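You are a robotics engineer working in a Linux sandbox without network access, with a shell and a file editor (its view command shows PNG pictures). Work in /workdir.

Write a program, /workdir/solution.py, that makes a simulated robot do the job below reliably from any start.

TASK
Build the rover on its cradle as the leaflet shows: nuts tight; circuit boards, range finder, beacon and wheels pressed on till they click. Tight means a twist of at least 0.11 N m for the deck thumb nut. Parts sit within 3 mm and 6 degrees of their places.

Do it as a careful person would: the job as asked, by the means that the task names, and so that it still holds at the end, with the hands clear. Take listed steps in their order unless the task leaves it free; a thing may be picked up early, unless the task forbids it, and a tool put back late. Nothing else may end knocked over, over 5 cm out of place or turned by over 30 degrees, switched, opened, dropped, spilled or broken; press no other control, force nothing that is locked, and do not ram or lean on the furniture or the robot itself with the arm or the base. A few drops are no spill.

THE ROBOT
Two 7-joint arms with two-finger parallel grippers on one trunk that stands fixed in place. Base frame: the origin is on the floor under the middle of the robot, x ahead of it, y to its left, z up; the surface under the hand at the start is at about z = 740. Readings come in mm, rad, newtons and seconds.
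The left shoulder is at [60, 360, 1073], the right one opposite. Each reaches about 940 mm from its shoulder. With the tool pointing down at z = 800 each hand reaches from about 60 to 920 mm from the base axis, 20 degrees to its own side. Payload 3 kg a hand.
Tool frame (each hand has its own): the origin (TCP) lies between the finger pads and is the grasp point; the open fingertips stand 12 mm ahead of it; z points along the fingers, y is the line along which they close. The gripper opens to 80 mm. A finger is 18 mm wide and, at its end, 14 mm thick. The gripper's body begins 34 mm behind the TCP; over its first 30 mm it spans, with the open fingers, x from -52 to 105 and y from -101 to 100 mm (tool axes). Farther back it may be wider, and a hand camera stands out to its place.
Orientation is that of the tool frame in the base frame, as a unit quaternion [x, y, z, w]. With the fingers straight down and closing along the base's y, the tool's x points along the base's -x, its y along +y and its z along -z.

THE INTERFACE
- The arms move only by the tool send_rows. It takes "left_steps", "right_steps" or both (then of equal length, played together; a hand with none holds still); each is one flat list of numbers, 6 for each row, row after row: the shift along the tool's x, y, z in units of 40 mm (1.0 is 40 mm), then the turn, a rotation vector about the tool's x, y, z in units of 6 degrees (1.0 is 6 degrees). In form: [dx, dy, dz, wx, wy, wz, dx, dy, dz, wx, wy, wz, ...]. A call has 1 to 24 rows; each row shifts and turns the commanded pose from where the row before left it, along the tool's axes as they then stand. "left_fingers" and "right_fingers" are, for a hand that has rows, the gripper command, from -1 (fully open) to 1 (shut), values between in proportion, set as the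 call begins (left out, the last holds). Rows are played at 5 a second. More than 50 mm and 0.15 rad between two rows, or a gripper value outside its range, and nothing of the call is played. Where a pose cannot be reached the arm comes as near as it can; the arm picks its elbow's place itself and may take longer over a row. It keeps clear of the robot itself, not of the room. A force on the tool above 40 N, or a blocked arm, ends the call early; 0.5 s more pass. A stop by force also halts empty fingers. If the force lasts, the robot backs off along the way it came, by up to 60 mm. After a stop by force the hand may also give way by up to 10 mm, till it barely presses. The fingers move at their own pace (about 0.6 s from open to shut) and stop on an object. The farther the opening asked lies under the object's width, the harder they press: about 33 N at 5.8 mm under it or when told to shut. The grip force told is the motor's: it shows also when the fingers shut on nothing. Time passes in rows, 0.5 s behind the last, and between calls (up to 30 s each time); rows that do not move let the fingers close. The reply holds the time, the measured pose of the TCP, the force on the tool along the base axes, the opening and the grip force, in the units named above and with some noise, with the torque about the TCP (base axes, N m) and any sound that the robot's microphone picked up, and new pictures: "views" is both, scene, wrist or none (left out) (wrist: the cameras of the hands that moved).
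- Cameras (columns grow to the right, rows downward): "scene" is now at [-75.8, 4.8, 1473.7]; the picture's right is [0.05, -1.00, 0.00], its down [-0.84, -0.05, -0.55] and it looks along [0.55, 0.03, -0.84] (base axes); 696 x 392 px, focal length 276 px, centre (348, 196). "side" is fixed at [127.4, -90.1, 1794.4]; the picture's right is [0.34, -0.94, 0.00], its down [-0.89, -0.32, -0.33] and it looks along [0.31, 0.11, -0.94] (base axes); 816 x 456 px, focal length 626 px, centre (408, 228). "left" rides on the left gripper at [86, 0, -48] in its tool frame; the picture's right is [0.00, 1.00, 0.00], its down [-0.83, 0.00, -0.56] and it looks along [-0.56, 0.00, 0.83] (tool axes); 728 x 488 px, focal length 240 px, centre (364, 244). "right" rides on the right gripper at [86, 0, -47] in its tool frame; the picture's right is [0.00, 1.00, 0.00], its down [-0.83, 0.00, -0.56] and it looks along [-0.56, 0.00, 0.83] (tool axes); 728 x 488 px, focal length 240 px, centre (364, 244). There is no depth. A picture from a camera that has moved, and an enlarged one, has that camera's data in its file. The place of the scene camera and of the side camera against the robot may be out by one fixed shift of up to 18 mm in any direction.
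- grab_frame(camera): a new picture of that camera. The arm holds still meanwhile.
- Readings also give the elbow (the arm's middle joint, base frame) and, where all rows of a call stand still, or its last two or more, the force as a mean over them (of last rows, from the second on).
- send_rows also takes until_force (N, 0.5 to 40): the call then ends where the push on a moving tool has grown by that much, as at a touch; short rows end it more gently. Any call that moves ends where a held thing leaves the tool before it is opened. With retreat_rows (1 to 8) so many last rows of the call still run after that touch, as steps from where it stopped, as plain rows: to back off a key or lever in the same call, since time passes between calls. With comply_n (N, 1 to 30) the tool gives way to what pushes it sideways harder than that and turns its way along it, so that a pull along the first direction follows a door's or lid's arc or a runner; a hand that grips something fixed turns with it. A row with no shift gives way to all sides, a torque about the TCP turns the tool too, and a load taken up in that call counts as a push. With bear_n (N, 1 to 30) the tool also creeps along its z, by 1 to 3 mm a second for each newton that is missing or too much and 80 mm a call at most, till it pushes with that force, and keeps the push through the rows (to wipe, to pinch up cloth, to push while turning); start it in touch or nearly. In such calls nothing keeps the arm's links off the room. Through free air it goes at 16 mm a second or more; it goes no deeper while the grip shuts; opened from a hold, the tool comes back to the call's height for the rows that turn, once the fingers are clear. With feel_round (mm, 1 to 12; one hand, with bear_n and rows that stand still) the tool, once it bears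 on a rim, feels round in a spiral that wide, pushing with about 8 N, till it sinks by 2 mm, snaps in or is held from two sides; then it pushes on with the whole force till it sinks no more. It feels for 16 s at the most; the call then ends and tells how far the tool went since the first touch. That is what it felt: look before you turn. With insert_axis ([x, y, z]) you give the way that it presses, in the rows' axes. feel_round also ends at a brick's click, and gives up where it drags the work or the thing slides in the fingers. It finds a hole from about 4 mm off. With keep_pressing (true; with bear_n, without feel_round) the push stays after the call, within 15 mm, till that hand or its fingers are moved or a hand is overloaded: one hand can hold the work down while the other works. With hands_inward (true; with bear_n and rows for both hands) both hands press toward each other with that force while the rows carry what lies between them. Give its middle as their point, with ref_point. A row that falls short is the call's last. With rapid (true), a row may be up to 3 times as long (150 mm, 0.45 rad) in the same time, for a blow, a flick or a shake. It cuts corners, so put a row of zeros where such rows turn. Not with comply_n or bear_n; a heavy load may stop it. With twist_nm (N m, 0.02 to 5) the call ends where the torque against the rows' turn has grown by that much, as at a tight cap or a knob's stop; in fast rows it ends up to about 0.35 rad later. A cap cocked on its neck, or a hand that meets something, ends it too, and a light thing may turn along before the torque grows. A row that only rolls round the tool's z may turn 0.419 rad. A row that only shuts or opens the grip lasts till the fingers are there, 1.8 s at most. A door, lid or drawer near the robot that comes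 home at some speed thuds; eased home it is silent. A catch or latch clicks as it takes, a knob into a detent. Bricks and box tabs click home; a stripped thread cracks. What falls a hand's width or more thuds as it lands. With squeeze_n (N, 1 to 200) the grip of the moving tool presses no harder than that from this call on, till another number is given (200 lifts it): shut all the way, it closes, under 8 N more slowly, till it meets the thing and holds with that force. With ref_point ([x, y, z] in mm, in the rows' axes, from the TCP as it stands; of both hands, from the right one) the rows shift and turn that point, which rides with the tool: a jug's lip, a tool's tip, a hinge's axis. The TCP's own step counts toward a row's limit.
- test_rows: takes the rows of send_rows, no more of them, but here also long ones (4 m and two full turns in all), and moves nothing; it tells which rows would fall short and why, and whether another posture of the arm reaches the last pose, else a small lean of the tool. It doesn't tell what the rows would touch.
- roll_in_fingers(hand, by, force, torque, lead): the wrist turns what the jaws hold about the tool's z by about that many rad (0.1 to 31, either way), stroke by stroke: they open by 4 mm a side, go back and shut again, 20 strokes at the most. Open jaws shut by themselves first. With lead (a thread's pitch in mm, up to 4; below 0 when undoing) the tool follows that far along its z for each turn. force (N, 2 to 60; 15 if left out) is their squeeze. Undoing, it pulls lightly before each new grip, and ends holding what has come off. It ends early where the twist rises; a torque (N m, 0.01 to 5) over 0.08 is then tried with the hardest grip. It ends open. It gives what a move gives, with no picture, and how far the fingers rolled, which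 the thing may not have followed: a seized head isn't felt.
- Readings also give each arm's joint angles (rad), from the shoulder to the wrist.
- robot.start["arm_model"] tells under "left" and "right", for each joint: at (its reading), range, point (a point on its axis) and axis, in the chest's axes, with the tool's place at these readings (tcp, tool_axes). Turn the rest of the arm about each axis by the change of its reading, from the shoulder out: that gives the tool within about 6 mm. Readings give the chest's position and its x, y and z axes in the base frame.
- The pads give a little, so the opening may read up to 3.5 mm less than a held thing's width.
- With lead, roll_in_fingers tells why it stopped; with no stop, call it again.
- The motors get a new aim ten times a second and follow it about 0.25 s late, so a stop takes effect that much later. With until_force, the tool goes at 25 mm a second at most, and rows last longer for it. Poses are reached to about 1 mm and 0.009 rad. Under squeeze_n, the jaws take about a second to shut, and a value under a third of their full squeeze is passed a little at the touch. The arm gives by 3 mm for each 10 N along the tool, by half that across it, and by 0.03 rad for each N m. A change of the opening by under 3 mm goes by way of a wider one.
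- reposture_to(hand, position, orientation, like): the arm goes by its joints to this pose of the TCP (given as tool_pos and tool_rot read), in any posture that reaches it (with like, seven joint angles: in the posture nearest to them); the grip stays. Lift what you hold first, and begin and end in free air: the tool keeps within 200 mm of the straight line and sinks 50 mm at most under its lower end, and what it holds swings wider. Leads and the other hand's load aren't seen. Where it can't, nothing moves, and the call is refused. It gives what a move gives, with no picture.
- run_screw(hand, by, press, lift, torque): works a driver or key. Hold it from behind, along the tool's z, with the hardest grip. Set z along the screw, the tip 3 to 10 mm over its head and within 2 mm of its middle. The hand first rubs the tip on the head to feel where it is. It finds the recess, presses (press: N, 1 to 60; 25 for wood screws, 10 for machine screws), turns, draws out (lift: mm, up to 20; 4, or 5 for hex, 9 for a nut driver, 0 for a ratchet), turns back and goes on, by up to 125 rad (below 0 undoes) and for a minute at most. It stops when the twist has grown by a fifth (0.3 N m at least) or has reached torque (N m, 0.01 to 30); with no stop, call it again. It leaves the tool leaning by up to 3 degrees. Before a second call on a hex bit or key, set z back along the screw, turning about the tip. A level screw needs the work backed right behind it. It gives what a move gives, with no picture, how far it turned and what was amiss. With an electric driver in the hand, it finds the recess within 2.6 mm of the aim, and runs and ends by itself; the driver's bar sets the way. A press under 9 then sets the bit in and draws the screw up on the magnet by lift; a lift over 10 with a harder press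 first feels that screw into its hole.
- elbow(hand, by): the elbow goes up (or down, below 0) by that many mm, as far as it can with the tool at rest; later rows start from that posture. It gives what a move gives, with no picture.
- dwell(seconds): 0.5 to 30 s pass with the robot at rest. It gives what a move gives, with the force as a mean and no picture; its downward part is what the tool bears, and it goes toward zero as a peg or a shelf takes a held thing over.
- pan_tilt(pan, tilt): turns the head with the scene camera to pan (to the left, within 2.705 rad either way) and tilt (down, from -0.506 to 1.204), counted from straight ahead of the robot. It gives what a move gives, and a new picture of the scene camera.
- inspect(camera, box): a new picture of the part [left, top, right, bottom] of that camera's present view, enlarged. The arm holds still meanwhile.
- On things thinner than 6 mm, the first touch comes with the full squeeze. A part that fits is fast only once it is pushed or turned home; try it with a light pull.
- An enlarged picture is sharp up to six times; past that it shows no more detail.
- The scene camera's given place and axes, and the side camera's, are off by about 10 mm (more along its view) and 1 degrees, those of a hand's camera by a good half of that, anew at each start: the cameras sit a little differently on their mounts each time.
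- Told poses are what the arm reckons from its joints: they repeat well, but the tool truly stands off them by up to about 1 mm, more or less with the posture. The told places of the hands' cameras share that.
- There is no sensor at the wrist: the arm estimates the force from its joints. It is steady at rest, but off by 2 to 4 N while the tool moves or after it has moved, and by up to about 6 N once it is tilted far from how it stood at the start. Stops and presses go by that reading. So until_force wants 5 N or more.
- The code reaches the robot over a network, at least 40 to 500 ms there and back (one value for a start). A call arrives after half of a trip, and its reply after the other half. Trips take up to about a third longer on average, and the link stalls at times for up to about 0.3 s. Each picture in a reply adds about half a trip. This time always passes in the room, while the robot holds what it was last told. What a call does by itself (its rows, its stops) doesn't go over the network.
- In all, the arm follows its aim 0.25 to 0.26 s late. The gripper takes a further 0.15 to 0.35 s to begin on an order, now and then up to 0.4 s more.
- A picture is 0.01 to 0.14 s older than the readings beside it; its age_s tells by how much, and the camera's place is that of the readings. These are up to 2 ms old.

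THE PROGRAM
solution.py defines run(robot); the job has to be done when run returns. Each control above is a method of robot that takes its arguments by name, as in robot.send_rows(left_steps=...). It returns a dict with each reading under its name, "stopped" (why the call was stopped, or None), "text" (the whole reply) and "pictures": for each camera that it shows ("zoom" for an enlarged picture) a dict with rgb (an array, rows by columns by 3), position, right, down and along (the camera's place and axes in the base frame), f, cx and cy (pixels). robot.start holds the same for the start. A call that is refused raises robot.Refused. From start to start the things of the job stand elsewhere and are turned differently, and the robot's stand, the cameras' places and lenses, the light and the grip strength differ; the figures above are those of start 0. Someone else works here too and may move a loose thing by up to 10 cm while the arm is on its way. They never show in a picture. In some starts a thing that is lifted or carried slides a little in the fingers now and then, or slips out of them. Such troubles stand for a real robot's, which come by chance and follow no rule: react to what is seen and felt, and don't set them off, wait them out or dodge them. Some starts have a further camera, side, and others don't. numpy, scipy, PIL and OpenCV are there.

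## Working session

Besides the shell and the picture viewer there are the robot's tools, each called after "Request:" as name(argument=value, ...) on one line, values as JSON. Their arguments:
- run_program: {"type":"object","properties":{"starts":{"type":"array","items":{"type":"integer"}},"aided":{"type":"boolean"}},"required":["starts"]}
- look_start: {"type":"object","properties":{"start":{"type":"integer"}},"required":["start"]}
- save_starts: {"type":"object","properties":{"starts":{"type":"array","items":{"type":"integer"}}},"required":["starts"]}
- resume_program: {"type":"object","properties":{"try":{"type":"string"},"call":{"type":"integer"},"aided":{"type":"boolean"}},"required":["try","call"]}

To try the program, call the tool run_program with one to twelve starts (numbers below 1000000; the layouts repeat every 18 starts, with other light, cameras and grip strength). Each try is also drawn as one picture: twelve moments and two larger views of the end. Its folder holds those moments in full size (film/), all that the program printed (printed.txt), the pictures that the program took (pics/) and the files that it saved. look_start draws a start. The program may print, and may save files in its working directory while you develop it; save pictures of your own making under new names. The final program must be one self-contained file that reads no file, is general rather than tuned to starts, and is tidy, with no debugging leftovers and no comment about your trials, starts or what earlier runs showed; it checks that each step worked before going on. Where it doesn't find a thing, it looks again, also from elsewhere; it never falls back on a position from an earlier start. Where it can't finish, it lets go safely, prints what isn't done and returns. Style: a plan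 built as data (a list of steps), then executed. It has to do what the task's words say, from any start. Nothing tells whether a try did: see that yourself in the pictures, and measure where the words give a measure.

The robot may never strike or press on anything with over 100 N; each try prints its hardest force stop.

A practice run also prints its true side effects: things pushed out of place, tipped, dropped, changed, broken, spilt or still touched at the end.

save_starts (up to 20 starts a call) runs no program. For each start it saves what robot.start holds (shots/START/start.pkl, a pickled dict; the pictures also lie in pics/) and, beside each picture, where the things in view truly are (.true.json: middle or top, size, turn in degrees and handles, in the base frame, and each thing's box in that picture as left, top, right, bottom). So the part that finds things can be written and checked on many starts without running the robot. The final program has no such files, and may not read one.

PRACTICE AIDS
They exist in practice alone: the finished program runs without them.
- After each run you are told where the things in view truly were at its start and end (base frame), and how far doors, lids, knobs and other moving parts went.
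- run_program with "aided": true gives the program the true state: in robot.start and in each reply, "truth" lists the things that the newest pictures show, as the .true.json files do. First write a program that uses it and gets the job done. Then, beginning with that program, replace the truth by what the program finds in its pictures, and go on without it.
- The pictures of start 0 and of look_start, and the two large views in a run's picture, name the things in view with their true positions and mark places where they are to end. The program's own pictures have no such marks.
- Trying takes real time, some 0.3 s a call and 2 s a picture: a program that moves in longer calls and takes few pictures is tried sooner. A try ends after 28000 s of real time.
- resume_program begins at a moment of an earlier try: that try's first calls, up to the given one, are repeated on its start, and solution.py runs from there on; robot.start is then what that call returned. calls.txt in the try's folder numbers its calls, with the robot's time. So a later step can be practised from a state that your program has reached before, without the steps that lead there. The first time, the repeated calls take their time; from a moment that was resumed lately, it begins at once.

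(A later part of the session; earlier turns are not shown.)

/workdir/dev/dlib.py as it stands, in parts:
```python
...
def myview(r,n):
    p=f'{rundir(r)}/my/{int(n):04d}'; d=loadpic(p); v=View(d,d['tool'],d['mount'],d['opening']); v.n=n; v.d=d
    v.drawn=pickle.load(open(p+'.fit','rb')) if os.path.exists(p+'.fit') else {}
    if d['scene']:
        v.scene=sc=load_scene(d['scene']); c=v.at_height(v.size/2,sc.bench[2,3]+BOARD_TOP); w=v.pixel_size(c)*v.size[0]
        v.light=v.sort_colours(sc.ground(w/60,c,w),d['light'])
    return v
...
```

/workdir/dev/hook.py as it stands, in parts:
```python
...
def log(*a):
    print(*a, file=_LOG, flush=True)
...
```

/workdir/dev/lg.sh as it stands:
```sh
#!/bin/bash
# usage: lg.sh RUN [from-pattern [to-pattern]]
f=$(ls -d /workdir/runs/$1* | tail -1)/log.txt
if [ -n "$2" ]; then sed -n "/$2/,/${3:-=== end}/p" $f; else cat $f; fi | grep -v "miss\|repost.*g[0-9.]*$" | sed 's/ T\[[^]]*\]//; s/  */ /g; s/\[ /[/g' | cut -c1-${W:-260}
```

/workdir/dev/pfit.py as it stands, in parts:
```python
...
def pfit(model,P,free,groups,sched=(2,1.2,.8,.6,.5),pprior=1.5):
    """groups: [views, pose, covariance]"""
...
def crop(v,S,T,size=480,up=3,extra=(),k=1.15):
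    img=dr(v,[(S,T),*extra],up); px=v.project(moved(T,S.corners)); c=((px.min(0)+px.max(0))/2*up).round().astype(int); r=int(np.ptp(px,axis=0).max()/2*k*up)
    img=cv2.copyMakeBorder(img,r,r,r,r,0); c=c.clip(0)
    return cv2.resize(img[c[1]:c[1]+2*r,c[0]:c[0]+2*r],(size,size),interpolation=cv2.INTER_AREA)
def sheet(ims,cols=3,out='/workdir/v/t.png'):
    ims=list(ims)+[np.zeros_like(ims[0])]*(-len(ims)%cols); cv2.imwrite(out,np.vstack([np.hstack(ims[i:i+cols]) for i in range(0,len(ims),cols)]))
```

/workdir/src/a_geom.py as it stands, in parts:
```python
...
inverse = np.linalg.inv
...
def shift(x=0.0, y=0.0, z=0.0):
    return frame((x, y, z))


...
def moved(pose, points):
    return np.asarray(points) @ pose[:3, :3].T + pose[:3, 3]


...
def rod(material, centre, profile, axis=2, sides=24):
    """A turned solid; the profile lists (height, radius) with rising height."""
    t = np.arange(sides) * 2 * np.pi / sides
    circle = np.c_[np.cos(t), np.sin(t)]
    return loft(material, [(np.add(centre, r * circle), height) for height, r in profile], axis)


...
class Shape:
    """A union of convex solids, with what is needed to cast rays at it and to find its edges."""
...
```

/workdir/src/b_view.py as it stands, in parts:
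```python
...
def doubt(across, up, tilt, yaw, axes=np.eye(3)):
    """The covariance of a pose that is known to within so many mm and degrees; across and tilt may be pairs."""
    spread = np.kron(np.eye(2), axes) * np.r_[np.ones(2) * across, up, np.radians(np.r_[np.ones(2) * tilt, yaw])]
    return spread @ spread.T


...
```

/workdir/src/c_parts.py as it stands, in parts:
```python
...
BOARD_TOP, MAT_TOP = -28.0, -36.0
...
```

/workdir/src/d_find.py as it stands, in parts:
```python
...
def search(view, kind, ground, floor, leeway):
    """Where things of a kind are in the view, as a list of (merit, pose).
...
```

```bash
cd /workdir; W=220 dev/lg.sh 015_start100 "=== front right nut" | head -30; grep "spot nut" runs/015_start100/log.txt | head -3; cat dev/layouts.py; ls runs/015_start100
```

```text
=== front right nut after call 294 real 2223s cpu 62s
 plan NONE nut [640.68 -273.36 759.18] [180. 0. 1.1]
 plan right controller direct=False w=56 take [638.87 -380.07 758.1 ] [179.6 7. -56.3] leave [544.66 -257.74 761.38] [180. 0. -45.] q=[0.21 0.49 -0. 2.37 -0. 0.28 -2.15] 0.2s
#297 928s send_r r 1 {'right_fingers': -0.57} -> [639.0, -380.0, 868.2] F[1.6, -1.5, 0.0] w63.3 g0.1
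 spot controller v[298] | 0.44 [638.42 -382.25 743.27] [-0.3 6.9 -55.6]
 plan right controller direct=False w=56 take [637.88 -381.27 757.87] [179.9 6.8 -55.7] leave [544.66 -257.74 761.38] [180. 0. -45.] q=[0.21 0.49 -0. 2.37 -0. 0.28 -2.15] 0.2s
#299 931s send_r r 3 -> [637.9, -380.8, 797.4] F[0.9, -0.8, -1.0] w63.3 g0.0
 refit controller v[298, 300] s=0.55 d=[0.25 -0.14 0.71] [-0. -0.2 -0.2]
#301 933s send_r r 1 -> [638.3, -381.3, 780.6] F[1.6, 1.0, 0.2] w63.3 g0.0
#302 934s send_r r 1 {'until_force': 8} -> [638.6, -381.2, 759.1] F[0.4, 0.4, 0.3] w63.3 g0.1
#303 936s send_r r 1 {'right_fingers': 1.0} -> [638.6, -381.3, 759.1] F[1.1, 0.4, 0.2] w55.6 g20.8
#304 937s send_r r 3 -> [638.2, -381.4, 818.4] F[1.3, -0.7, -1.4] w55.6 g21.1
#306 940s send_r r 2 -> [545.2, -258.2, 782.3] F[-0.9, -0.9, 0.1] w55.6 g21.4
 refit controller v[307] s=0.51 d=[0.18 -0.19 0.1 ] [0.1 -0.3 -0. ]
#308 944s send_r r 13 {'until_force': 6} -> [545.0, -258.1, 762.4] F[1.4, -1.8, -1.1] w55.6 g20.7 STOP<row 13 (right hand): the force on the tool changed by as much as was asked>
#309 946s send_r r 1 {'right_fingers': -0.52} -> [545.0, -258.1, 762.4] F[2.0, -1.2, -0.6] w60.5 g0.2
#310 946s send_r r 2 -> [544.7, -257.4, 807.2] F[-0.2, -0.3, -0.4] w60.5 g0.0
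 plan NONE nut [640.68 -273.36 759.18] [180. 0. 1.1]
 plan right controller direct=False w=56 take [545. -258.24 761.38] [180. 0. -44.6] leave [544.66 -257.74 761.38] [180. 0. -45.] q=[0.21 0.49 -0. 2.37 -0. 0.28 -2.15] 0.3s
#312 950s send_r r 8 {'right_fingers': -0.57} -> [545.2, -258.5, 871.3] F[1.0, -0.4, -1.6] w62.6 g0.0
 spot controller v[313] | 0.44 [546.86 -260.22 747.02] [-0.1 -0.4 -44.6]
 plan right controller direct=False w=56 take [544.72 -258.12 761.38] [180. 0. -44.6] leave [544.66 -257.74 761.38] [180. 0. -45.] q=[0.21 0.49 -0. 2.37 -0. 0.28 -2.15] 0.2s
#314 953s send_r r 3 -> [545.0, -257.6, 801.2] F[1.0, -1.7, -0.2] w62.6 g0.0
 refit controller v[313, 315] s=0.50 d=[0.28 0. 0.29] [-0.2 -0.3 -0. ]
#316 955s send_r r 1 -> [544.8, -258.5, 783.7] F[0.1, -0.7, -0.5] w62.6 g0.0
#317 956s send_r r 1 {'until_force': 8} -> [544.5, -257.5, 762.2] F[1.3, -1.1, -0.9] w62.6 g0.0
#318 958s send_r r 1 {'right_fingers': 1.0} -> [544.6, -257.8, 762.1] F[0.7, -0.6, 0.2] w55.6 g20.3
#319 959s send_r r 3 -> [544.3, -257.9, 822.0] F[2.0, -1.7, -3.3] w55.6 g20.9
#321 962s send_r r 2 -> [544.4, -256.9, 781.7] F[1.5, -0.5, -0.8] w55.6 g20.7
 refit controller v[322] s=0.51 d=[0.05 -0.08 0.4 ] [-0.1 -0.1 0.2]
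   spot nut v[15, 16] | 0.49 [571.97  85.67 748.77] [ 2.2 -0.2 -8.9] | 0.48 [484.18 119.49 748.75] [ 0.9 -1.3  2.3] | 0.44 [613.98 109.43 748.77] [ 1.  -0.5 -3.1] | 0.43 [ 640.68 -273.36  760.87] [177.7  -1.3   1.1]
   spot nut v[227] | 0.45 [613.37 110.64 748.  ] [ 0.4 -0.5 -1.4]
   spot nut v[250] | 0.45 [570.17  86.13 747.59] [ 0.6 -0.5 -3.1]
import json,glob,numpy as np
SH={'gear motor':'M','battery pack':'B','deck spacer':'s','deck thumb nut':'n','rover deck':'D','rover controller':'C','motor shield':'S','range finder':'F','rover beacon':'b'}
def layout(n):
    out=[]
    for f in glob.glob(f'/workdir/shots/{n}/pics/*.true.json'):
        for t in json.load(open(f))['things']:
            if t['name'] in SH and not any(o['name']==t['name'] and o['centre']==t['centre'] for o in out): out.append(t)
    return sorted(out,key=lambda t:(list(SH).index(t['name']),-t['centre'][1]))
if __name__=='__main__':
  for n in range(18):
    print(n,' '.join(f"{SH[t['name']]}({t['centre'][0]:.0f},{t['centre'][1]:.0f},{t['centre'][2]-700:.0f}"+(f" y{t['yaw']:.0f}" if SH[t['name']] in 'DCSF' or (SH[t['name']] in 'sn' and t['tilt']>3) else '')+(f" t{t['tilt']}" if t['tilt']>0 and t['name']!='gear motor' else '')+')' for t in layout(n)))
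calls.txt
film
film.png
log.txt
my
pics
printed.txt
solution.py
state_116.pkl
state_148.pkl
state_167.pkl
state_203.pkl
state_224.pkl
state_247.pkl
state_25.pkl
state_271.pkl
state_294.pkl
state_55.pkl
state_75.pkl
state_96.pkl
```

```bash
cd /workdir; for s in 102 103 104 107 109; do echo "## $s"; W=150 dev/lg.sh 015_start$s "=== beacon" "=== left wheel" | grep -E "===|spot|refit (beacon|finder)|SEATED|snap|short" | head -24 | cut -c1-130; done; python3 dev/ov.py 015_start103 338 340 347 349 -c 2
```

```text
## 102
=== beacon after call 357 real 3063s cpu 72s
 spot beacon v[360] | 0.59 [421.94 -261.04 748.02] [1.7 1.5 -3.6]
 refit beacon v[360, 362] s=0.60 d=[-0.08 0.15 1.03] [2.4 1.4 5.3]
 refit beacon v[369] s=0.44 d=[0.02 0.02 -0.06] [-1. -0.2 0.4]
 refit beacon v[371] s=0.40 d=[-0.12 0.03 -0.08] [-0.6 -0.1 0.1]
#373 1216s send_r r 8 {'until_force': 8} -> [594.7, -53.0, 822.3] F[-2.4, 4.6, 3.7] w20.6 g20.8 heard: snap KEY heard
 refit beacon v[376] s=0.52 d=[-0.26 0.32 1.09] [2.1 1.4 -0.5]
 SEATED [-0.26 0.32 1.09] [2.1 1.4 0. ]
=== range finder after call 376 real 3118s cpu 74s
 spot finder v[379] | 0.40 [314.54 -39.46 738.82] [1.2 -0. -34.8]
 refit finder v[379, 381] s=0.44 d=[0.07 -0.54 0.84] [0. -0.6 0. ]
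 refit finder v[388] s=0.61 d=[-0.42 0.16 0.19] [0.4 0.1 0.9]
 refit finder v[390] s=0.52 d=[0.08 0.04 0.04] [0.1 0. 0.1]
#392 1242s send_r r 8 {'until_force': 8} -> [469.1, -50.4, 830.9] F[-0.3, 2.3, 0.3] w47.6 g21.4 heard: snap STOP<row 8 (right hand
 refit finder v[395] s=0.56 d=[-0.06 0.08 -0.29] [-0.2 0. 0. ]
 SEATED [-0.06 0.08 -0.29] [-0.2 0. 0. ]
=== left wheel after call 395 real 3173s cpu 78s
## 103
=== beacon after call 335 real 3148s cpu 71s
 spot beacon v[338] | 0.54 [464.13 239.5 746.68] [0.7 -1.8 -0.1]
 refit beacon v[338, 340] s=0.48 d=[-1.28 -0.18 4.02] [0.9 -4.3 -3.3]
 refit beacon v[347] s=0.42 d=[-0.43 0. -1.11] [2.5 -0.1 0.1]
 refit beacon v[349] s=0.35 d=[0.52 -0.38 2. ] [-6.4 -5.9 0.2]
 short 2.96 off [-2.5 -0.06 0.03] [-0.6 -1.5 0.3]
 short 2.56 off [-2. -0.36 0.03] [-0.8 -1.6 0.4]
 refit beacon v[356] s=0.40 d=[-0.12 0.9 -1.72] [7.5 4.5 -0.4]
 refit beacon v[358] s=0.35 d=[-0.09 -0.54 1.75] [-7. -4.2 0.4]
 short 3.18 off [-1.53 -0.19 0.04] [-0.8 -1.8 0.3]
 short 2.78 off [-1.13 -0.49 0.04] [-0.8 -1.8 0.3]
 refit beacon v[365] s=0.38 d=[-0.06 0.42 -1.86] [6. 4.8 -0.1]
 refit beacon v[367] s=0.37 d=[0.05 -0.24 1.72] [-5.8 -4.9 0.3]
 short 2.93 off [-1.17 -0.31 0.03] [-0.6 -1.5 0.5]
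 short 2.43 off [-0.67 -0.71 0.03] [-0.7 -1.7 0.5]
 refit beacon v[376] s=0.35 d=[-0.57 0.39 -1.46] [1.6 7.3 -0.3]
 refit beacon v[376] s=0.44 d=[1.07 0.49 -1.13] [1.2 0.7 0.6]
 spot beacon v[382] | 0.52 [463.38 240.42 747.24] [0.9 -2.4 2.1]
 refit beacon v[382, 384] s=0.50 d=[-1.21 -0.1 3.02] [0.4 -4.6 -5.1]
 refit beacon v[391] s=0.46 d=[-0.29 0.24 -0.86] [0.2 -1. 0.2]
 refit beacon v[393] s=0.41 d=[0.39 -0.49 1.28] [-4.4 -4. 0.1]
 refit beacon v[399] s=0.48 d=[0.14 -0.14 1.26] [-1.8 -1.6 0.1]
 SEATED [0.14 -0.14 1.26] [-1.8 -1.6 0. ]
=== range finder after call 399 real 3479s cpu 78s
## 104
=== beacon after call 415 real 3255s cpu 95s
 spot beacon v[418] | 0.59 [758.06 -53.71 747.59] [1.8 -0.1 -0.7]
 refit beacon v[418, 420] s=0.62 d=[0.03 0.05 0.21] [2. -0.1 -2.3]
 refit beacon v[428] s=0.46 d=[-0.04 -0.05 -0.2 ] [-1.5 1.3 0. ]
 refit beacon v[430] s=0.37 d=[-0.05 -0.08 0.04] [-0.1 -0. -0. ]
#432 1470s send_r r 8 {'until_force': 8} -> [745.9, -150.8, 821.8] F[1.6, 1.7, 8.2] w20.6 g22.6 heard: snap KEY heard
 refit beacon v[435] s=0.45 d=[0.34 0.21 0.53] [0. -1.2 0.6]
 SEATED [0.34 0.21 0.53] [0. -1.2 -0. ]
=== range finder after call 435 real 3324s cpu 97s
 spot finder v[437] | 0.31 [490.66 114.82 748.11] [-0.2 -0.7 -8.3]
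 refit finder v[437, 439] s=0.46 d=[0.1 0.1 0.9] [-0. -0.6 0. ]
 refit finder v[446] s=0.48 d=[-0.09 0.29 -0.48] [0.2 0.3 0. ]
 refit finder v[448] s=0.43 d=[0.02 -0.2 0.01] [-0.2 -0. 0. ]
#450 1503s send_r r 8 {'until_force': 8} -> [612.7, -151.4, 833.8] F[1.3, 1.8, 2.4] w18.7 g23.3 heard: snap STOP<row 8 (right hand
 refit finder v[453] s=0.49 d=[0.1 0.02 -0.05] [0.3 -0.6 -0. ]
 SEATED [0.1 0.02 -0.05] [0.3 -0.6 -0. ]
=== left wheel after call 453 real 3390s cpu 100s
## 107
=== beacon after call 319 real 3055s cpu 70s
 spot beacon v[323] | 0.60 [651.1 -43.03 748.05] [-1.6 0.3 2. ]
 refit beacon v[323, 325] s=0.51 d=[0.12 0.35 2.06] [-2.2 0.3 -3.5]
 refit beacon v[333] s=0.43 d=[0.05 0.25 -0.68] [3.2 -0.7 -0.1]
 refit beacon v[335] s=0.36 d=[-0.11 -0.14 0.12] [-0.7 0. -0. ]
#337 1179s send_r l 8 {'until_force': 8} -> [694.5, -150.8, 820.5] F[2.3, -0.1, 2.1] w20.3 g42.0 heard: snap STOP<row 8 (left hand
 refit beacon v[340] s=0.46 d=[0.18 -0.25 1.25] [-2.1 -1.7 0.5]
 SEATED [0.18 -0.25 1.25] [-2.1 -1.7 0. ]
=== range finder after call 340 real 3113s cpu 72s
 spot finder v[343] | 0.50 [462.91 188.21 746.4 ] [0.2 -0.2 154. ]
 refit finder v[343, 345] s=0.61 d=[-0.07 -0.14 -0.88] [-0.1 0. -0. ]
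 refit finder v[352] s=0.59 d=[-0.08 -0.02 0.83] [-0.1 0.2 -0.2]
 refit finder v[354] s=0.51 d=[-0.03 0.07 -0.01] [-0. -0. 0.1]
#356 1206s send_r l 7 {'until_force': 8} -> [569.1, -151.1, 829.2] F[1.2, -0.8, 2.0] w47.3 g42.0 heard: snap STOP<row 7 (left hand
 refit finder v[359] s=0.50 d=[-0.23 0.02 -0.12] [-0.3 -0.2 -0.2]
 SEATED [-0.23 0.02 -0.12] [-0.3 -0.2 -0.2]
=== left wheel after call 359 real 3172s cpu 76s
## 109
=== beacon after call 319 real 2943s cpu 69s
 spot beacon v[323] | 0.42 [551.33 207.99 750.78] [-0.1 -4. 1.1]
 spot beacon v[325] | 0.49 [551.53 208.19 747.52] [1.4 -0.5 1.8]
 refit beacon v[325, 327] s=0.54 d=[0.37 0.25 1.11] [2.7 -1.5 0.2]
 refit beacon v[334] s=0.40 d=[0.22 0.27 -0.32] [-0.4 1. 0.1]
 refit beacon v[336] s=0.36 d=[0.05 0.17 1.35] [4.2 -3.9 0.2]
 refit beacon v[342] s=0.43 d=[0.22 0.09 0.65] [-0.1 -1.5 0.7]
 SEATED [0.22 0.09 0.65] [-0.1 -1.5 0. ]
=== range finder after call 342 real 3016s cpu 72s
 spot finder v[346] | 0.31 [583.11 40.11 746.8 ] [0.1 -0. -174.5]
 refit finder v[346, 348] s=0.49 d=[-0.12 -0.24 -0.38] [-0.3 0.4 -0. ]
 refit finder v[356] s=0.52 d=[-0.39 -0.45 0.31] [-0.3 0.8 -0.1]
 refit finder v[358] s=0.50 d=[-0.06 -0.09 -0.02] [-0.1 0.1 0. ]
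#360 1190s send_r r 7 {'until_force': 8} -> [611.1, -53.6, 832.4] F[-0.4, 0.4, 0.4] w18.5 g42.7 heard: snap STOP<row 7 (right hand
 refit finder v[363] s=0.52 d=[-0.3 0.17 -0.05] [0. -0.1 -0.1]
 SEATED [-0.3 0.17 -0.05] [0. -0.1 -0.1]
=== left wheel after call 363 real 3085s cpu 76s
```

View /workdir/v/ov.png

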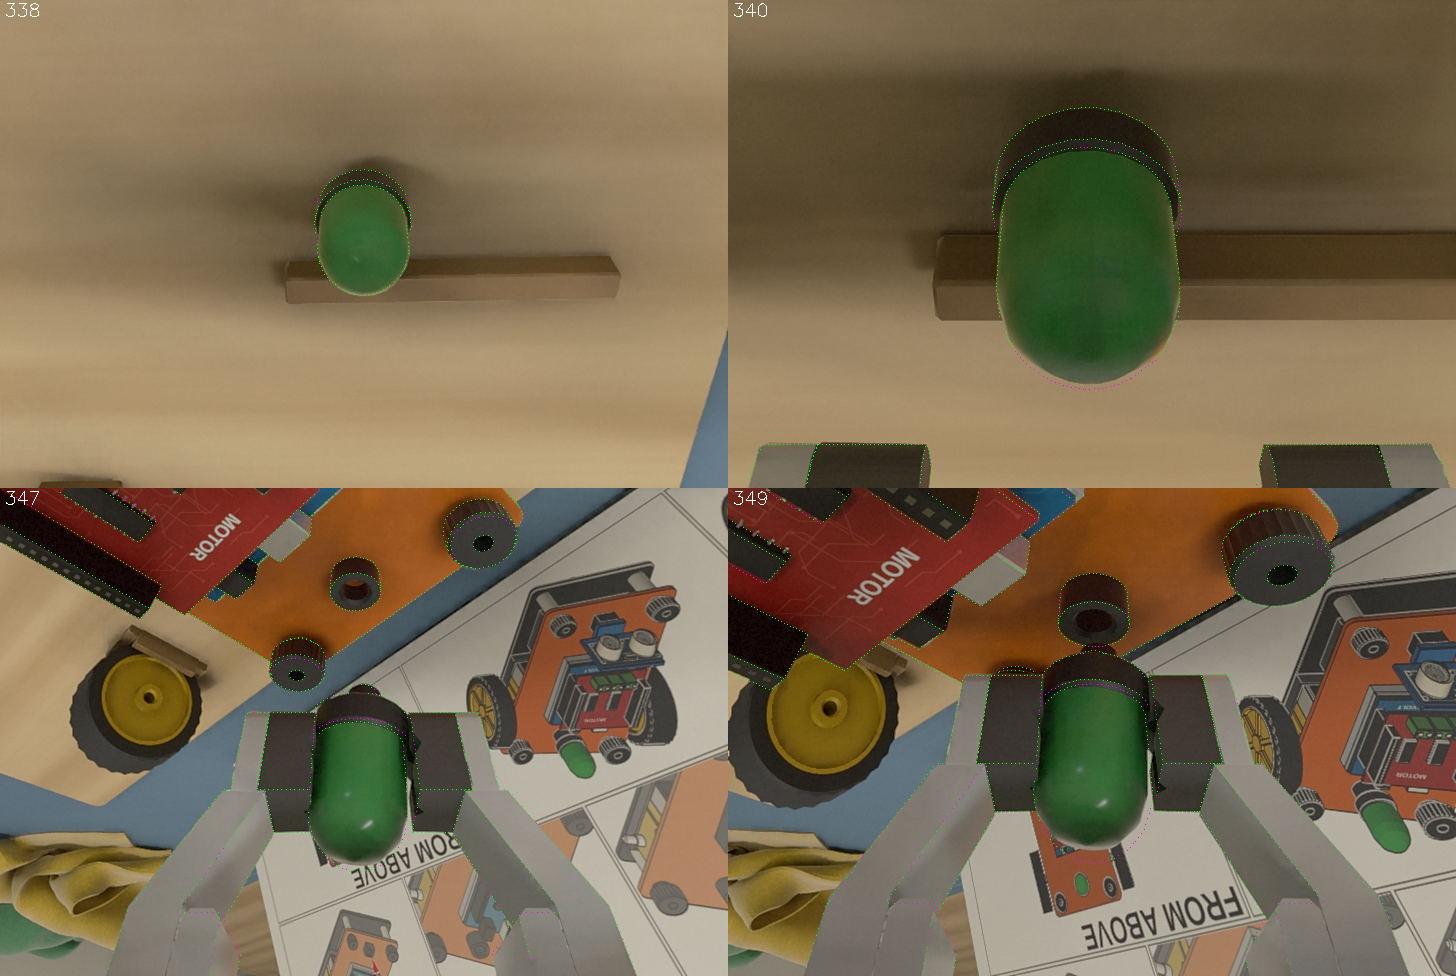

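```bash
cd /workdir; cat dev/pfit.py; for s in 102 103 104 107 109; do grep -E "spot beacon|refit beacon" runs/015_start$s/log.txt | cut -c1-90 | head -3; done; grep -h -o '"name": "rover beacon".\{0,200\}' shots/*/pics/*.true.json | head -5; python3 - <<'E'
import json,glob
for n in range(18):
    for f in glob.glob(f'/workdir/shots/{n}/pics/*scene.true.json'):
        for t in json.load(open(f))['things']:
            if t['name']=='rover beacon': print(n,t)
E
```

```text
exec(open('/workdir/dev/dlib.py').read())
def edge_param(shape,pts):
    A=shape.ends[:,0]; D=shape.ends[:,1]-A; L=(D*D).sum(1)+1e-12; I=[];T=[]
    for ch in np.array_split(pts,len(pts)//200+1):
        t=(((ch[:,None]-A)*D).sum(2)/L).clip(0,1); d=np.linalg.norm(A+t[...,None]*D-ch[:,None],axis=2); i=d.argmin(1); I.append(i); T.append(t[np.arange(len(ch)),i])
    return np.concatenate(I),np.concatenate(T)
def on_edges(shape,i,t): return shape.ends[i,0]+t[:,None]*(shape.ends[i,1]-shape.ends[i,0])
def pfit(model,P,free,groups,sched=(2,1.2,.8,.6,.5),pprior=1.5):
    """groups: [views, pose, covariance]"""
    P=dict(P); P0=dict(P); nf=len(free); G=[dict(views=v,pose=p,pose0=p,prior=np.linalg.inv(c)) for v,p,c in groups]; n=nf+6*len(G)
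    for span in sched:
        S=Shape(model(P)); Sd=[Shape(model({**P,k:P[k]+.01})) for k in free]
        for g in G:
            g['lin']=g['pose']; g['e']=[e for e in (Edges(v,S,g['pose'],span) for v in g['views']) if e.count>5]
            for e in g['e']:
                i,t=edge_param(S,moved(inverse(g['pose']),e.points)); b=on_edges(S,i,t); e.dp=np.stack([(on_edges(s,i,t)-b)/.01 for s in Sd],2)
        for spread in (.6,.5,.4,.3,.25,.25):
            H=np.zeros((n,n)); B=np.zeros(n)
            for j,k in enumerate(free): H[j,j]+=1/pprior**2; B[j]+=(P0[k]-P[k])/pprior**2
            for a,g in enumerate(G):
                o=nf+6*a; H[o:o+6,o:o+6]+=g['prior']; B[o:o+6]+=g['prior']@twist_between(g['pose'],g['pose0']); g['sup']=[]
                for e in g['e']:
                    m,w=(q[0] for q in e.match(twist_between(g['lin'],g['pose'])[None],spread*span)); sl=e.slopes; g['sup'].append(w.mean())
                    J=np.c_[np.einsum('ni,nik->nk',sl[:,:3]@g['pose'][:3,:3],e.dp),sl]; ix=np.r_[np.arange(nf),o+np.arange(6)]; w=w/.3**2
                    H[np.ix_(ix,ix)]+=J.T@(J*w[:,None]); B[ix]+=J.T@(w*m)
            x=np.linalg.solve(H,B)
            for j,k in enumerate(free): P[k]+=x[j]
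            for a,g in enumerate(G):
                g['pose']=nudged(g['pose'],x[nf+6*a:nf+6*a+6])
                for e in g['e']: e.offsets=e.offsets-np.einsum('ni,ni->n',e.slopes[:,:3]@g['pose'][:3,:3],e.dp@x[:nf])[:,None]
    C=np.sqrt(np.diag(np.linalg.inv(H)))
    print(' '.join(f'{k}={P[k]:.2f}'+(f'(±{C[j]:.1f})' if C[j]>.1 else '') for j,k in enumerate(free)))
    for g in G: print('  ',pstr(g['pose']),np.array(g['sup']))
    return P,G
def dr(v,items,up=2,gam=1.5):
    img=cv2.resize((255*(v.rgb[...,::-1]/255.)**(1/gam)).astype(np.uint8),None,fx=up,fy=up,interpolation=cv2.INTER_CUBIC)
    for S,T in items:
        e=Edges(v,S,T,1)
        if not e.count: continue
        for p,w in zip(v.project(e.points),e.match(np.zeros((1,6)),.2)[1][0]): cv2.circle(img,tuple(((p+.5)*up-.5).round().astype(int)),1,(0,255,0) if w>.4 else (255,0,255),-1)
    return img
def crop(v,S,T,size=480,up=3,extra=(),k=1.15):
    img=dr(v,[(S,T),*extra],up); px=v.project(moved(T,S.corners)); c=((px.min(0)+px.max(0))/2*up).round().astype(int); r=int(np.ptp(px,axis=0).max()/2*k*up)
    img=cv2.copyMakeBorder(img,r,r,r,r,0); c=c.clip(0)
    return cv2.resize(img[c[1]:c[1]+2*r,c[0]:c[0]+2*r],(size,size),interpolation=cv2.INTER_AREA)
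def sheet(ims,cols=3,out='/workdir/v/t.png'):
    ims=list(ims)+[np.zeros_like(ims[0])]*(-len(ims)%cols); cv2.imwrite(out,np.vstack([np.hstack(ims[i:i+cols]) for i in range(0,len(ims),cols)]))
   spot beacon v[15, 16] | 0.43 [ 422.17 -259.99  748.07] [0.6 3.1 0.4]
   spot beacon v[360] | 0.59 [ 421.94 -261.04  748.02] [ 1.7  1.5 -3.6]
   refit beacon v[360, 362] s=0.60 d=[-0.08  0.15  1.03] [2.4 1.4 5.3]
   spot beacon v[15, 16] | 0.46 [466.87 239.53 748.78] [ 1.4  1.2 -0.8]
   spot beacon v[338] | 0.54 [464.13 239.5  746.68] [ 0.7 -1.8 -0.1]
   refit beacon v[338, 340] s=0.48 d=[-1.28 -0.18  4.02] [ 0.9 -4.3 -3.3]
   spot beacon v[15, 16] | 0.46 [759.44 -58.98 739.74] [0.3 0.1 2.3]
   spot beacon v[205, 206] | 0.45 [758.11 -56.63 746.97] [-1.8 -1.4  2.2]
   spot beacon v[418] | 0.59 [758.06 -53.71 747.59] [ 1.8 -0.1 -0.7]
   spot beacon v[15, 16] | 0.43 [651.5  -43.36 748.4 ] [-3.2 -1.4  2.8]
   spot beacon v[323] | 0.60 [651.1  -43.03 748.05] [-1.6  0.3  2. ]
   refit beacon v[323, 325] s=0.51 d=[0.12 0.35 2.06] [-2.2  0.3 -3.5]
   spot beacon v[15, 16] | 0.45 [528.7  210.02 758.02] [-129.6   82.5 -130.6]
   spot beacon v[323] | 0.42 [551.33 207.99 750.78] [-0.1 -4.   1.1]
   spot beacon v[325] | 0.49 [551.53 208.19 747.52] [ 1.4 -0.5  1.8]
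"name": "rover beacon", "centre": [395.0, 97.0, 765.0], "size": [22.0, 22.0, 35.0], "yaw": -116.0, "tilt": 0, "foot_top_z": [748.0, 783.0], "box": [247, 60, 269, 81]}]}
"name": "rover beacon", "centre": [395.0, 97.0, 765.0], "size": [22.0, 22.0, 35.0], "yaw": -116.0, "tilt": 0, "foot_top_z": [748.0, 783.0]}]}
"name": "rover beacon", "centre": [395.0, 97.0, 765.0], "size": [22.0, 22.0, 35.0], "yaw": -116.0, "tilt": 0, "foot_top_z": [748.0, 783.0], "box": [317, 188, 324, 198]}]}
"name": "rover beacon", "centre": [395.0, 97.0, 765.0], "size": [22.0, 22.0, 35.0], "yaw": -116.0, "tilt": 0, "foot_top_z": [748.0, 783.0], "box": [349, 258, 362, 273]}]}
"name": "rover beacon", "centre": [553.0, 210.0, 765.0], "size": [22.0, 22.0, 35.0], "yaw": 86.0, "tilt": 0, "foot_top_z": [748.0, 783.0], "box": [389, 195, 405, 214]}]}
0 {'name': 'rover beacon', 'centre': [395.0, 97.0, 765.0], 'size': [22.0, 22.0, 35.0], 'yaw': -116.0, 'tilt': 0, 'foot_top_z': [748.0, 783.0], 'box': [317, 188, 324, 198]}
1 {'name': 'rover beacon', 'centre': [553.0, 210.0, 765.0], 'size': [22.0, 22.0, 35.0], 'yaw': 86.0, 'tilt': 0, 'foot_top_z': [748.0, 783.0], 'box': [268, 205, 276, 215]}
2 {'name': 'rover beacon', 'centre': [432.0, -244.0, 765.0], 'size': [22.0, 22.0, 35.0], 'yaw': 0.0, 'tilt': 0, 'foot_top_z': [748.0, 783.0], 'box': [374, 209, 380, 217]}
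3 {'name': 'rover beacon', 'centre': [499.0, -168.0, 765.0], 'size': [22.0, 22.0, 35.0], 'yaw': 28.0, 'tilt': 0, 'foot_top_z': [748.0, 783.0], 'box': [373, 209, 378, 217]}
4 {'name': 'rover beacon', 'centre': [347.0, 46.0, 765.0], 'size': [22.0, 22.0, 35.0], 'yaw': 98.0, 'tilt': 0, 'foot_top_z': [748.0, 783.0], 'box': [302, 234, 310, 243]}
5 {'name': 'rover beacon', 'centre': [657.0, -339.0, 765.0], 'size': [22.0, 22.0, 35.0], 'yaw': -41.0, 'tilt': 0, 'foot_top_z': [748.0, 783.0], 'box': [370, 143, 376, 152]}
6 {'name': 'rover beacon', 'centre': [428.0, 138.0, 765.0], 'size': [22.0, 22.0, 35.0], 'yaw': -20.0, 'tilt': 0, 'foot_top_z': [748.0, 783.0], 'box': [264, 213, 272, 222]}
7 {'name': 'rover beacon', 'centre': [447.0, -93.0, 765.0], 'size': [22.0, 22.0, 35.0], 'yaw': 6.0, 'tilt': 0, 'foot_top_z': [748.0, 783.0], 'box': [374, 229, 382, 239]}
8 {'name': 'rover beacon', 'centre': [393.0, 194.0, 765.0], 'size': [22.0, 22.0, 35.0], 'yaw': 123.0, 'tilt': 0, 'foot_top_z': [748.0, 783.0], 'box': [273, 222, 281, 231]}
9 {'name': 'rover beacon', 'centre': [471.0, 92.0, 765.0], 'size': [22.0, 22.0, 35.0], 'yaw': 96.0, 'tilt': 0, 'foot_top_z': [748.0, 783.0], 'box': [292, 210, 300, 219]}
10 {'name': 'rover beacon', 'centre': [529.0, -112.0, 765.0], 'size': [22.0, 22.0, 35.0], 'yaw': -21.0, 'tilt': 0, 'foot_top_z': [748.0, 783.0], 'box': [386, 196, 393, 205]}
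11 {'name': 'rover beacon', 'centre': [321.0, 124.0, 765.0], 'size': [22.0, 22.0, 35.0], 'yaw': 10.0, 'tilt': 0, 'foot_top_z': [748.0, 783.0], 'box': [275, 225, 284, 235]}
12 {'name': 'rover beacon', 'centre': [423.0, -261.0, 765.0], 'size': [22.0, 22.0, 35.0], 'yaw': 37.0, 'tilt': 0, 'foot_top_z': [748.0, 783.0], 'box': [408, 190, 417, 200]}
13 {'name': 'rover beacon', 'centre': [467.0, 240.0, 765.0], 'size': [22.0, 22.0, 35.0], 'yaw': -167.0, 'tilt': 0, 'foot_top_z': [748.0, 783.0], 'box': [253, 202, 260, 210]}
14 {'name': 'rover beacon', 'centre': [757.0, -54.0, 765.0], 'size': [22.0, 22.0, 35.0], 'yaw': -121.0, 'tilt': 0, 'foot_top_z': [748.0, 783.0]}
15 {'name': 'rover beacon', 'centre': [499.0, -206.0, 765.0], 'size': [22.0, 22.0, 35.0], 'yaw': 52.0, 'tilt': 0, 'foot_top_z': [748.0, 783.0], 'box': [368, 174, 374, 182]}
16 {'name': 'rover beacon', 'centre': [450.0, 57.0, 765.0], 'size': [22.0, 22.0, 35.0], 'yaw': 0.0, 'tilt': 0, 'foot_top_z': [748.0, 783.0], 'box': [319, 203, 325, 211]}
17 {'name': 'rover beacon', 'centre': [652.0, -42.0, 765.0], 'size': [22.0, 22.0, 35.0], 'yaw': 130.0, 'tilt': 0, 'foot_top_z': [748.0, 783.0], 'box': [281, 164, 289, 174]}
```

```bash
cd /workdir; cat > dev/t.py <<'E'
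exec(open('/workdir/dev/pfit.py').read())
def model(P):
    return [rod("black", (0, 0), [(0, P['rp']), (P['z0'], P['rp'])], sides=12),
    rod("black", (0, 0), [(P['z0'], P['rb']), (P['z1'], P['rb'])]),
    rod("green", (0, 0), [(P['z1'], P['r0'])] + [(P['zc'] + P['h'] * np.sin(t), P['r1'] * np.cos(t)) for t in np.radians(range(0, 81, 16))])]
P=dict(rp=4,z0=7,rb=11,z1=13,r0=9.8,r1=9.8,zc=25.2,h=9.8)
groups=[]
for s,ns in ((102,(360,362)),(103,(338,340)),(103,(382,384)),(104,(418,420)),(107,(323,325)),(109,(325,327))):
    vs=[myview(f'015_start{s}',n) for n in ns]; p=vs[1].drawn['beacon'][1]
    groups.append([vs,shift(*p[:2,3],vs[0].scene.bench[2,3]+BOARD_TOP),doubt(3,.5,.1,.1)])
for s,n in ((102,376),(103,399),(104,435),(107,340),(109,342)):
    v=myview(f'015_start{s}',n); k='beacon'
    p=v.drawn['deck'][1]@shift(66,0,4); groups.append([[v],p,doubt(.5,.3,.5,.1)])
for s,n in ((102,369),(103,347),(104,428),(107,333),(109,334)):
    v=myview(f'015_start{s}',n); p=v.drawn['beacon'][1]; groups.append([[v],p,doubt(1,1,1,.1)])
P,G=pfit(model,P,list(P),groups)
S=Shape(model(P))
sheet([crop(g['views'][-1],S,g['pose'],360) for g in G],6)
E
python3 dev/t.py
```

```text
rp=3.00(±0.1) z0=8.33(±0.1) rb=10.96 z1=13.71(±0.1) r0=9.61 r1=9.86 zc=25.68(±0.2) h=9.53(±0.2)
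   [ 422.33 -261.69  747.25] [-0.   -0.01  0.  ] [0.64 0.63]
   [462.19 239.16 748.95] [-0.01  0.02 -0.  ] [0.54 0.57]
   [461.69 240.11 748.5 ] [-0.01  0.02 -0.  ] [0.55 0.59]
   [758.08 -54.68 747.48] [ 0.01 -0.01 -0.  ] [0.62 0.25]
   [651.33 -41.87 748.49] [-0.01  0.01  0.  ] [0.62 0.59]
   [551.27 207.38 747.4 ] [0.   0.01 0.  ] [0.53 0.61]
   [595.13 -52.99 801.22] [ 0.33 -0.18 -0.95] [0.58]
   [589.3   -1.54 801.81] [-0.09  0.2  -0.16] [0.49]
   [ 746.31 -150.76  801.34] [-0.14 -0.29  0.48] [0.49]
   [ 694.6  -151.33  801.55] [-0.19  0.39 -0.52] [0.51]
   [744.47 -53.62 801.34] [0.16 0.54 0.2 ] [0.46]
   [596.4  -53.78 848.29] [ -0.74  -0.15 -45.77] [0.5]
   [591.39  -1.02 845.99] [ -3.85  -0.85 134.25] [0.51]
   [ 745.01 -151.43  847.81] [   0.43   -0.26 -135.06] [0.43]
   [ 697.16 -150.8   846.71] [ -3.47  -0.34 134.39] [0.52]
   [744.08 -52.88 847.77] [ 0.58  0.62 44.68] [0.52]
```

View /workdir/v/t.png

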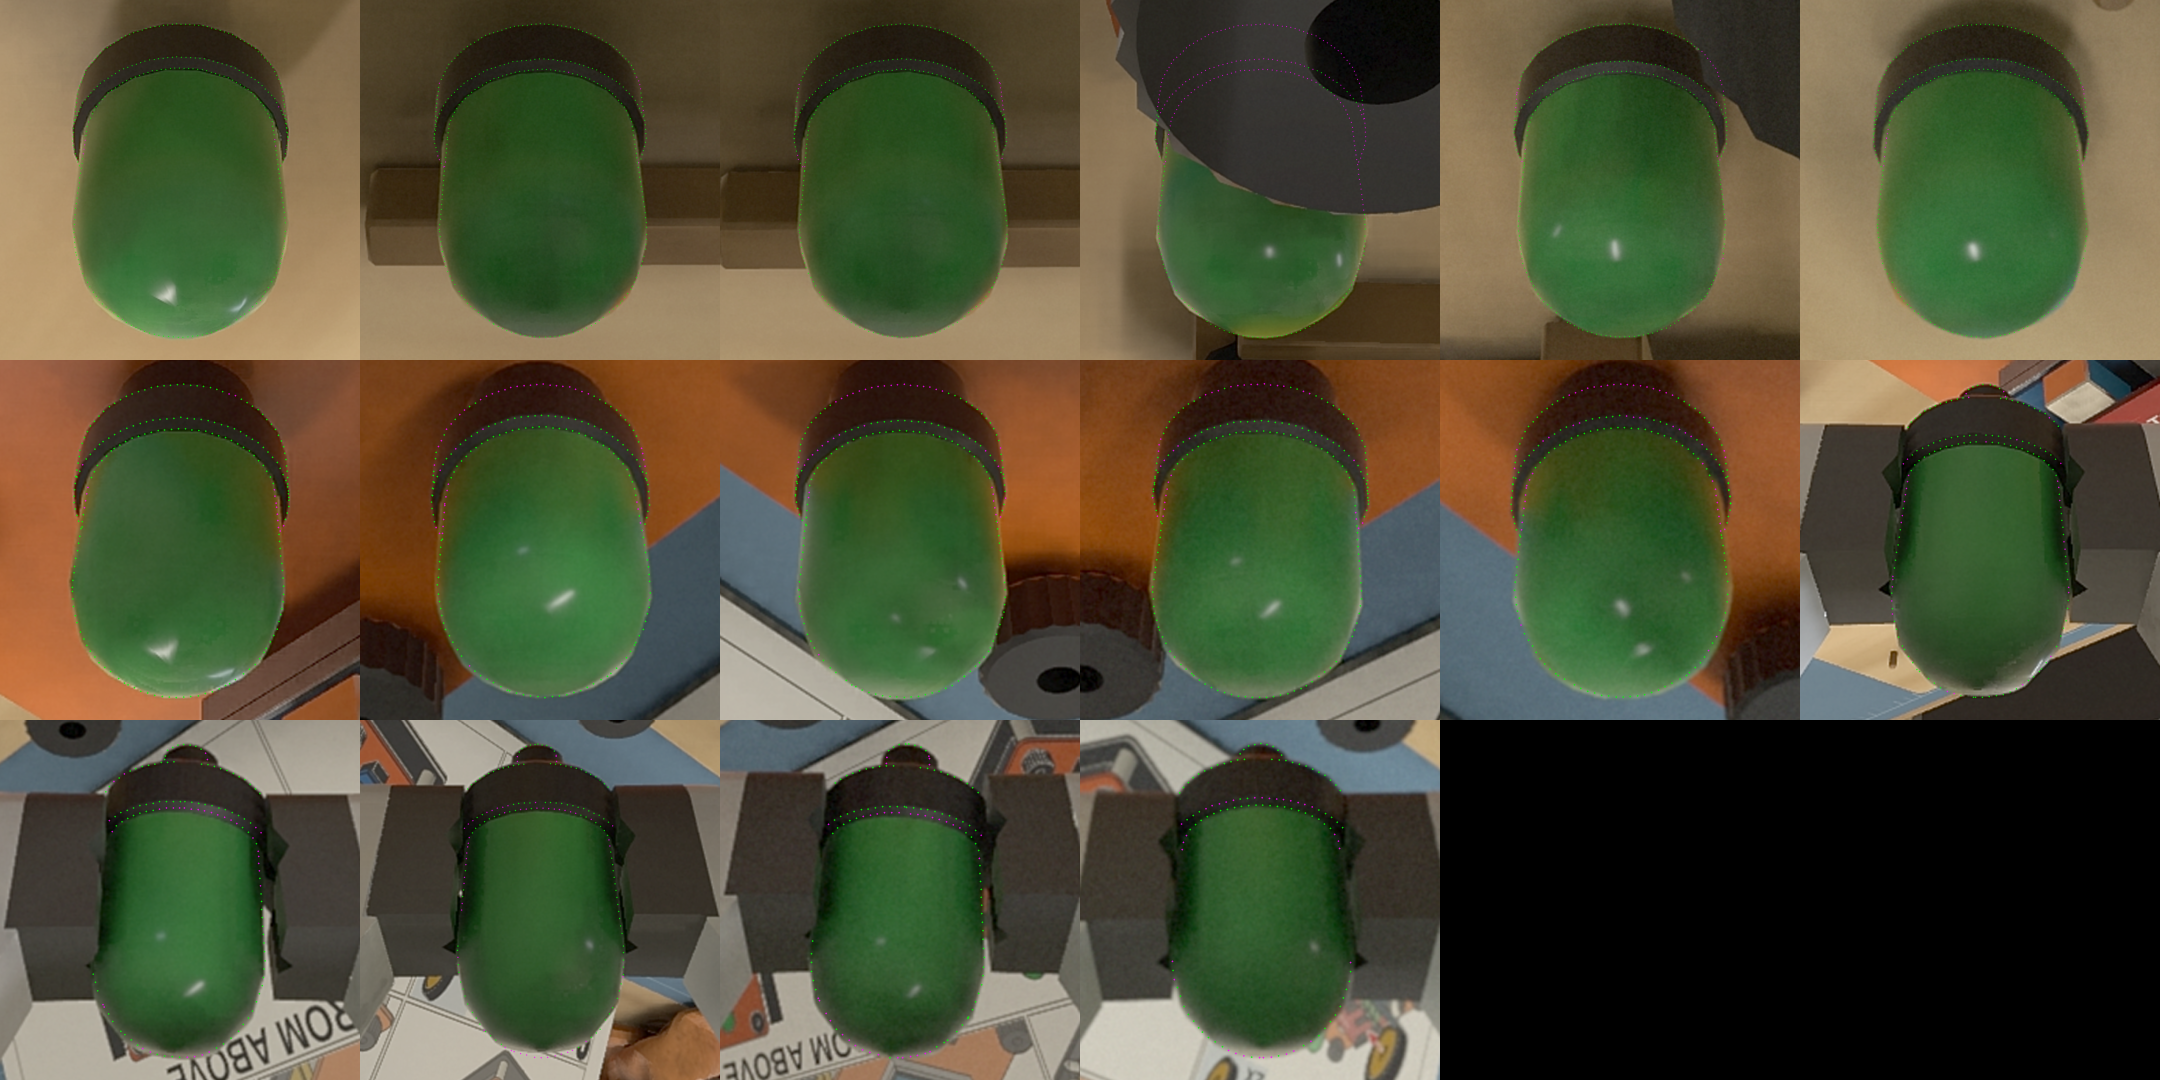

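```bash
cd /workdir; cat > dev/slides.py <<'E'
import sys,re,glob
import numpy as np
num=lambda s:[float(x) for x in re.findall(r'-?\d+\.?\d*',s)]
from collections import defaultdict
D=defaultdict(list)
for r in sorted(glob.glob(f'/workdir/runs/{sys.argv[1]}*')):
    held=False;k=0
    for l in open(r+'/log.txt'):
        if "_fingers': 1.0" in l: held=True;k=0
        elif "_fingers'" in l or 'roll_i' in l: held=False
        elif held and l.startswith('   refit') and l.count(',')==0 and l.split()[1] not in('chassis','left','right') and not (l.split()[1] in('deck','controller') and prev.startswith('   rover')):
            s=float(re.search(r's=([-\d.]+)',l).group(1)); d=num(l.split('d=')[1]); k+=1
            D[l.split()[1]].append((s,np.linalg.norm(d[:3]),np.linalg.norm(d[3:]),k))
            if np.linalg.norm(d[:3])>1.8 or np.linalg.norm(d[3:])>5 or s<.33: print(r[-3:],k,l.strip()[:100])
        prev=l
for n,v in D.items():
    v=np.array(v); print(n,len(v),'support',np.percentile(v[:,0],[0,10,50]).round(2),*[f'k{k} d {np.percentile(v[v[:,3]==k,1],[50,90]).round(1)} a {np.percentile(v[v[:,3]==k,2],[50,90]).round(1)}' for k in (1,2)])
E
python3 dev/slides.py 015 | grep -v "^105\|^110" | head -70
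```

```text
103 1 refit battery v[38] s=0.59 d=[ 0.76  0.   -1.96] [-0.  -0.5 -0.2]
103 2 refit beacon v[349] s=0.35 d=[ 0.52 -0.38  2.  ] [-6.4 -5.9  0.2]
103 3 refit beacon v[356] s=0.40 d=[-0.12  0.9  -1.72] [ 7.5  4.5 -0.4]
103 4 refit beacon v[358] s=0.35 d=[-0.09 -0.54  1.75] [-7.  -4.2  0.4]
103 5 refit beacon v[365] s=0.38 d=[-0.06  0.42 -1.86] [ 6.   4.8 -0.1]
103 6 refit beacon v[367] s=0.37 d=[ 0.05 -0.24  1.72] [-5.8 -4.9  0.3]
103 7 refit beacon v[376] s=0.35 d=[-0.57  0.39 -1.46] [ 1.6  7.3 -0.3]
103 2 refit beacon v[393] s=0.41 d=[ 0.39 -0.49  1.28] [-4.4 -4.   0.1]
103 2 refit wheel v[515] s=0.31 d=[ 0.    0.05 -0.07] [ 0.7 -0.  -0. ]
103 4 refit wheel v[520] s=0.22 d=[0.08 0.19 0.11] [-1.7 -0.7  0.9]
103 5 refit wheel v[520] s=0.23 d=[-0.01 -0.33 -0.02] [ 0.7  1.6 -0.3]
103 6 refit wheel v[525] s=0.18 d=[ 0.06 -0.02  0.23] [-1.2 -1.  -0.3]
103 7 refit wheel v[525] s=0.21 d=[-0.18 -0.04 -0.36] [1.5 2.6 0.2]
107 1 refit controller v[292] s=0.46 d=[-0.81  0.   -2.83] [-0.2  4.8 -0.2]
108 1 refit spacer v[202] s=0.52 d=[-0.08  0.11  0.39] [7.9 0.3 0.1]
108 2 refit spacer v[204] s=0.43 d=[ 0.1  -0.02 -0.29] [-8.  -0.4 -0.1]
108 1 refit controller v[369] s=0.44 d=[-0.18  0.02 -3.27] [ 0.1  2.8 -0.2]
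109 2 refit beacon v[336] s=0.36 d=[0.05 0.17 1.35] [ 4.2 -3.9  0.2]
109 1 refit wheel v[417] s=0.46 d=[-0.05  0.49  1.89] [10.3 -0.1  0.2]
111 1 refit spacer v[118] s=0.51 d=[0.8  0.03 2.99] [-0.3 17.2 -0. ]
111 5 refit spacer v[126] s=0.43 d=[-0.54 -0.21 -4.4 ] [ -0.1 -11.8  -0. ]
battery 30 support [0.53 0.6  0.64] k1 d [0.3 1.3] a [0.3 0.5] k2 d [0.1 0.2] a [0.2 0.3]
motor 48 support [0.41 0.44 0.49] k1 d [0.5 0.8] a [0.4 0.7] k2 d [0.1 0.3] a [0.2 0.5]
spacer 102 support [0.37 0.41 0.47] k1 d [0.5 1. ] a [0.6 1.5] k2 d [0.1 0.2] a [0.3 0.8]
deck 20 support [0.61 0.61 0.65] k1 d [0.3 0.5] a [0.2 0.4] k2 d [0.  0.1] a [0.1 0.2]
nut 80 support [0.42 0.56 0.6 ] k1 d [0.5 0.7] a [0.4 1.3] k2 d [0.  0.1] a [0.2 0.3]
controller 28 support [0.42 0.47 0.51] k1 d [0.4 1.3] a [0.2 1.3] k2 d [0.  0.3] a [0.1 0.2]
shield 14 support [0.52 0.53 0.57] k1 d [0.4 0.7] a [0.4 0.9] k2 d [0.1 0.2] a [0.2 0.4]
beacon 20 support [0.35 0.35 0.4 ] k1 d [0.5 1. ] a [1.8 2.8] k2 d [0.2 1.7] a [0.7 7.1]
finder 10 support [0.43 0.48 0.52] k1 d [0.7 1.2] a [0.7 0.9] k2 d [0.1 0.2] a [0.1 0.3]
wheel 48 support [0.18 0.33 0.43] k1 d [0.7 1.3] a [0.6 1.2] k2 d [0.1 0.5] a [0.5 0.9]
```

```bash
cd /workdir; python3 dev/layouts.py | sed -n 11p; cat > dev/t.py <<'E'
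exec(open('/workdir/dev/pfit.py').read())
p=np.array([640.7,-273.4,754]); ims=[]
for n in sorted(int(os.path.basename(f)[:4]) for f in glob.glob('/workdir/runs/015_start100/my/*.png')):
    d=pickle.load(open(f'/workdir/runs/015_start100/my/{n:04d}.pkl','rb'))
    cam=d['tool']@d['mount']; q=moved(inverse(cam),p)
    if q[2]<10: continue
    px=np.array([d['cx'],d['cy']])+d['f']*q[:2]/q[2]
    if (px>30).all() and (px<[698,458]).all() and len(ims)<8:
        im=cv2.imread(f'/workdir/runs/015_start100/my/{n:04d}.png'); r=int(25*d['f']/q[2]); c=px.astype(int)
        im=cv2.copyMakeBorder(im,r,r,r,r,0)[c[1]:c[1]+2*r,c[0]:c[0]+2*r]; im=cv2.resize((255*(im/255.)**.6).astype(np.uint8),(300,300),interpolation=cv2.INTER_CUBIC); cv2.putText(im,str(n),(4,16),0,.6,(255,255,255)); ims.append(im)
sheet(ims,4)
E
python3 dev/t.py
```

```text
10 M(581,156,59) M(582,-155,59) B(781,-315,54 t7) s(764,187,46 y-92 t90) s(682,109,59) s(515,93,59) s(742,66,59) n(483,120,54) n(613,110,54) n(571,86,54) n(640,-274,54) D(636,274,64 y83) C(640,-382,53 y-146 t7) S(506,-384,49 y101) F(437,-115,69 y-1) b(529,-112,65)
```

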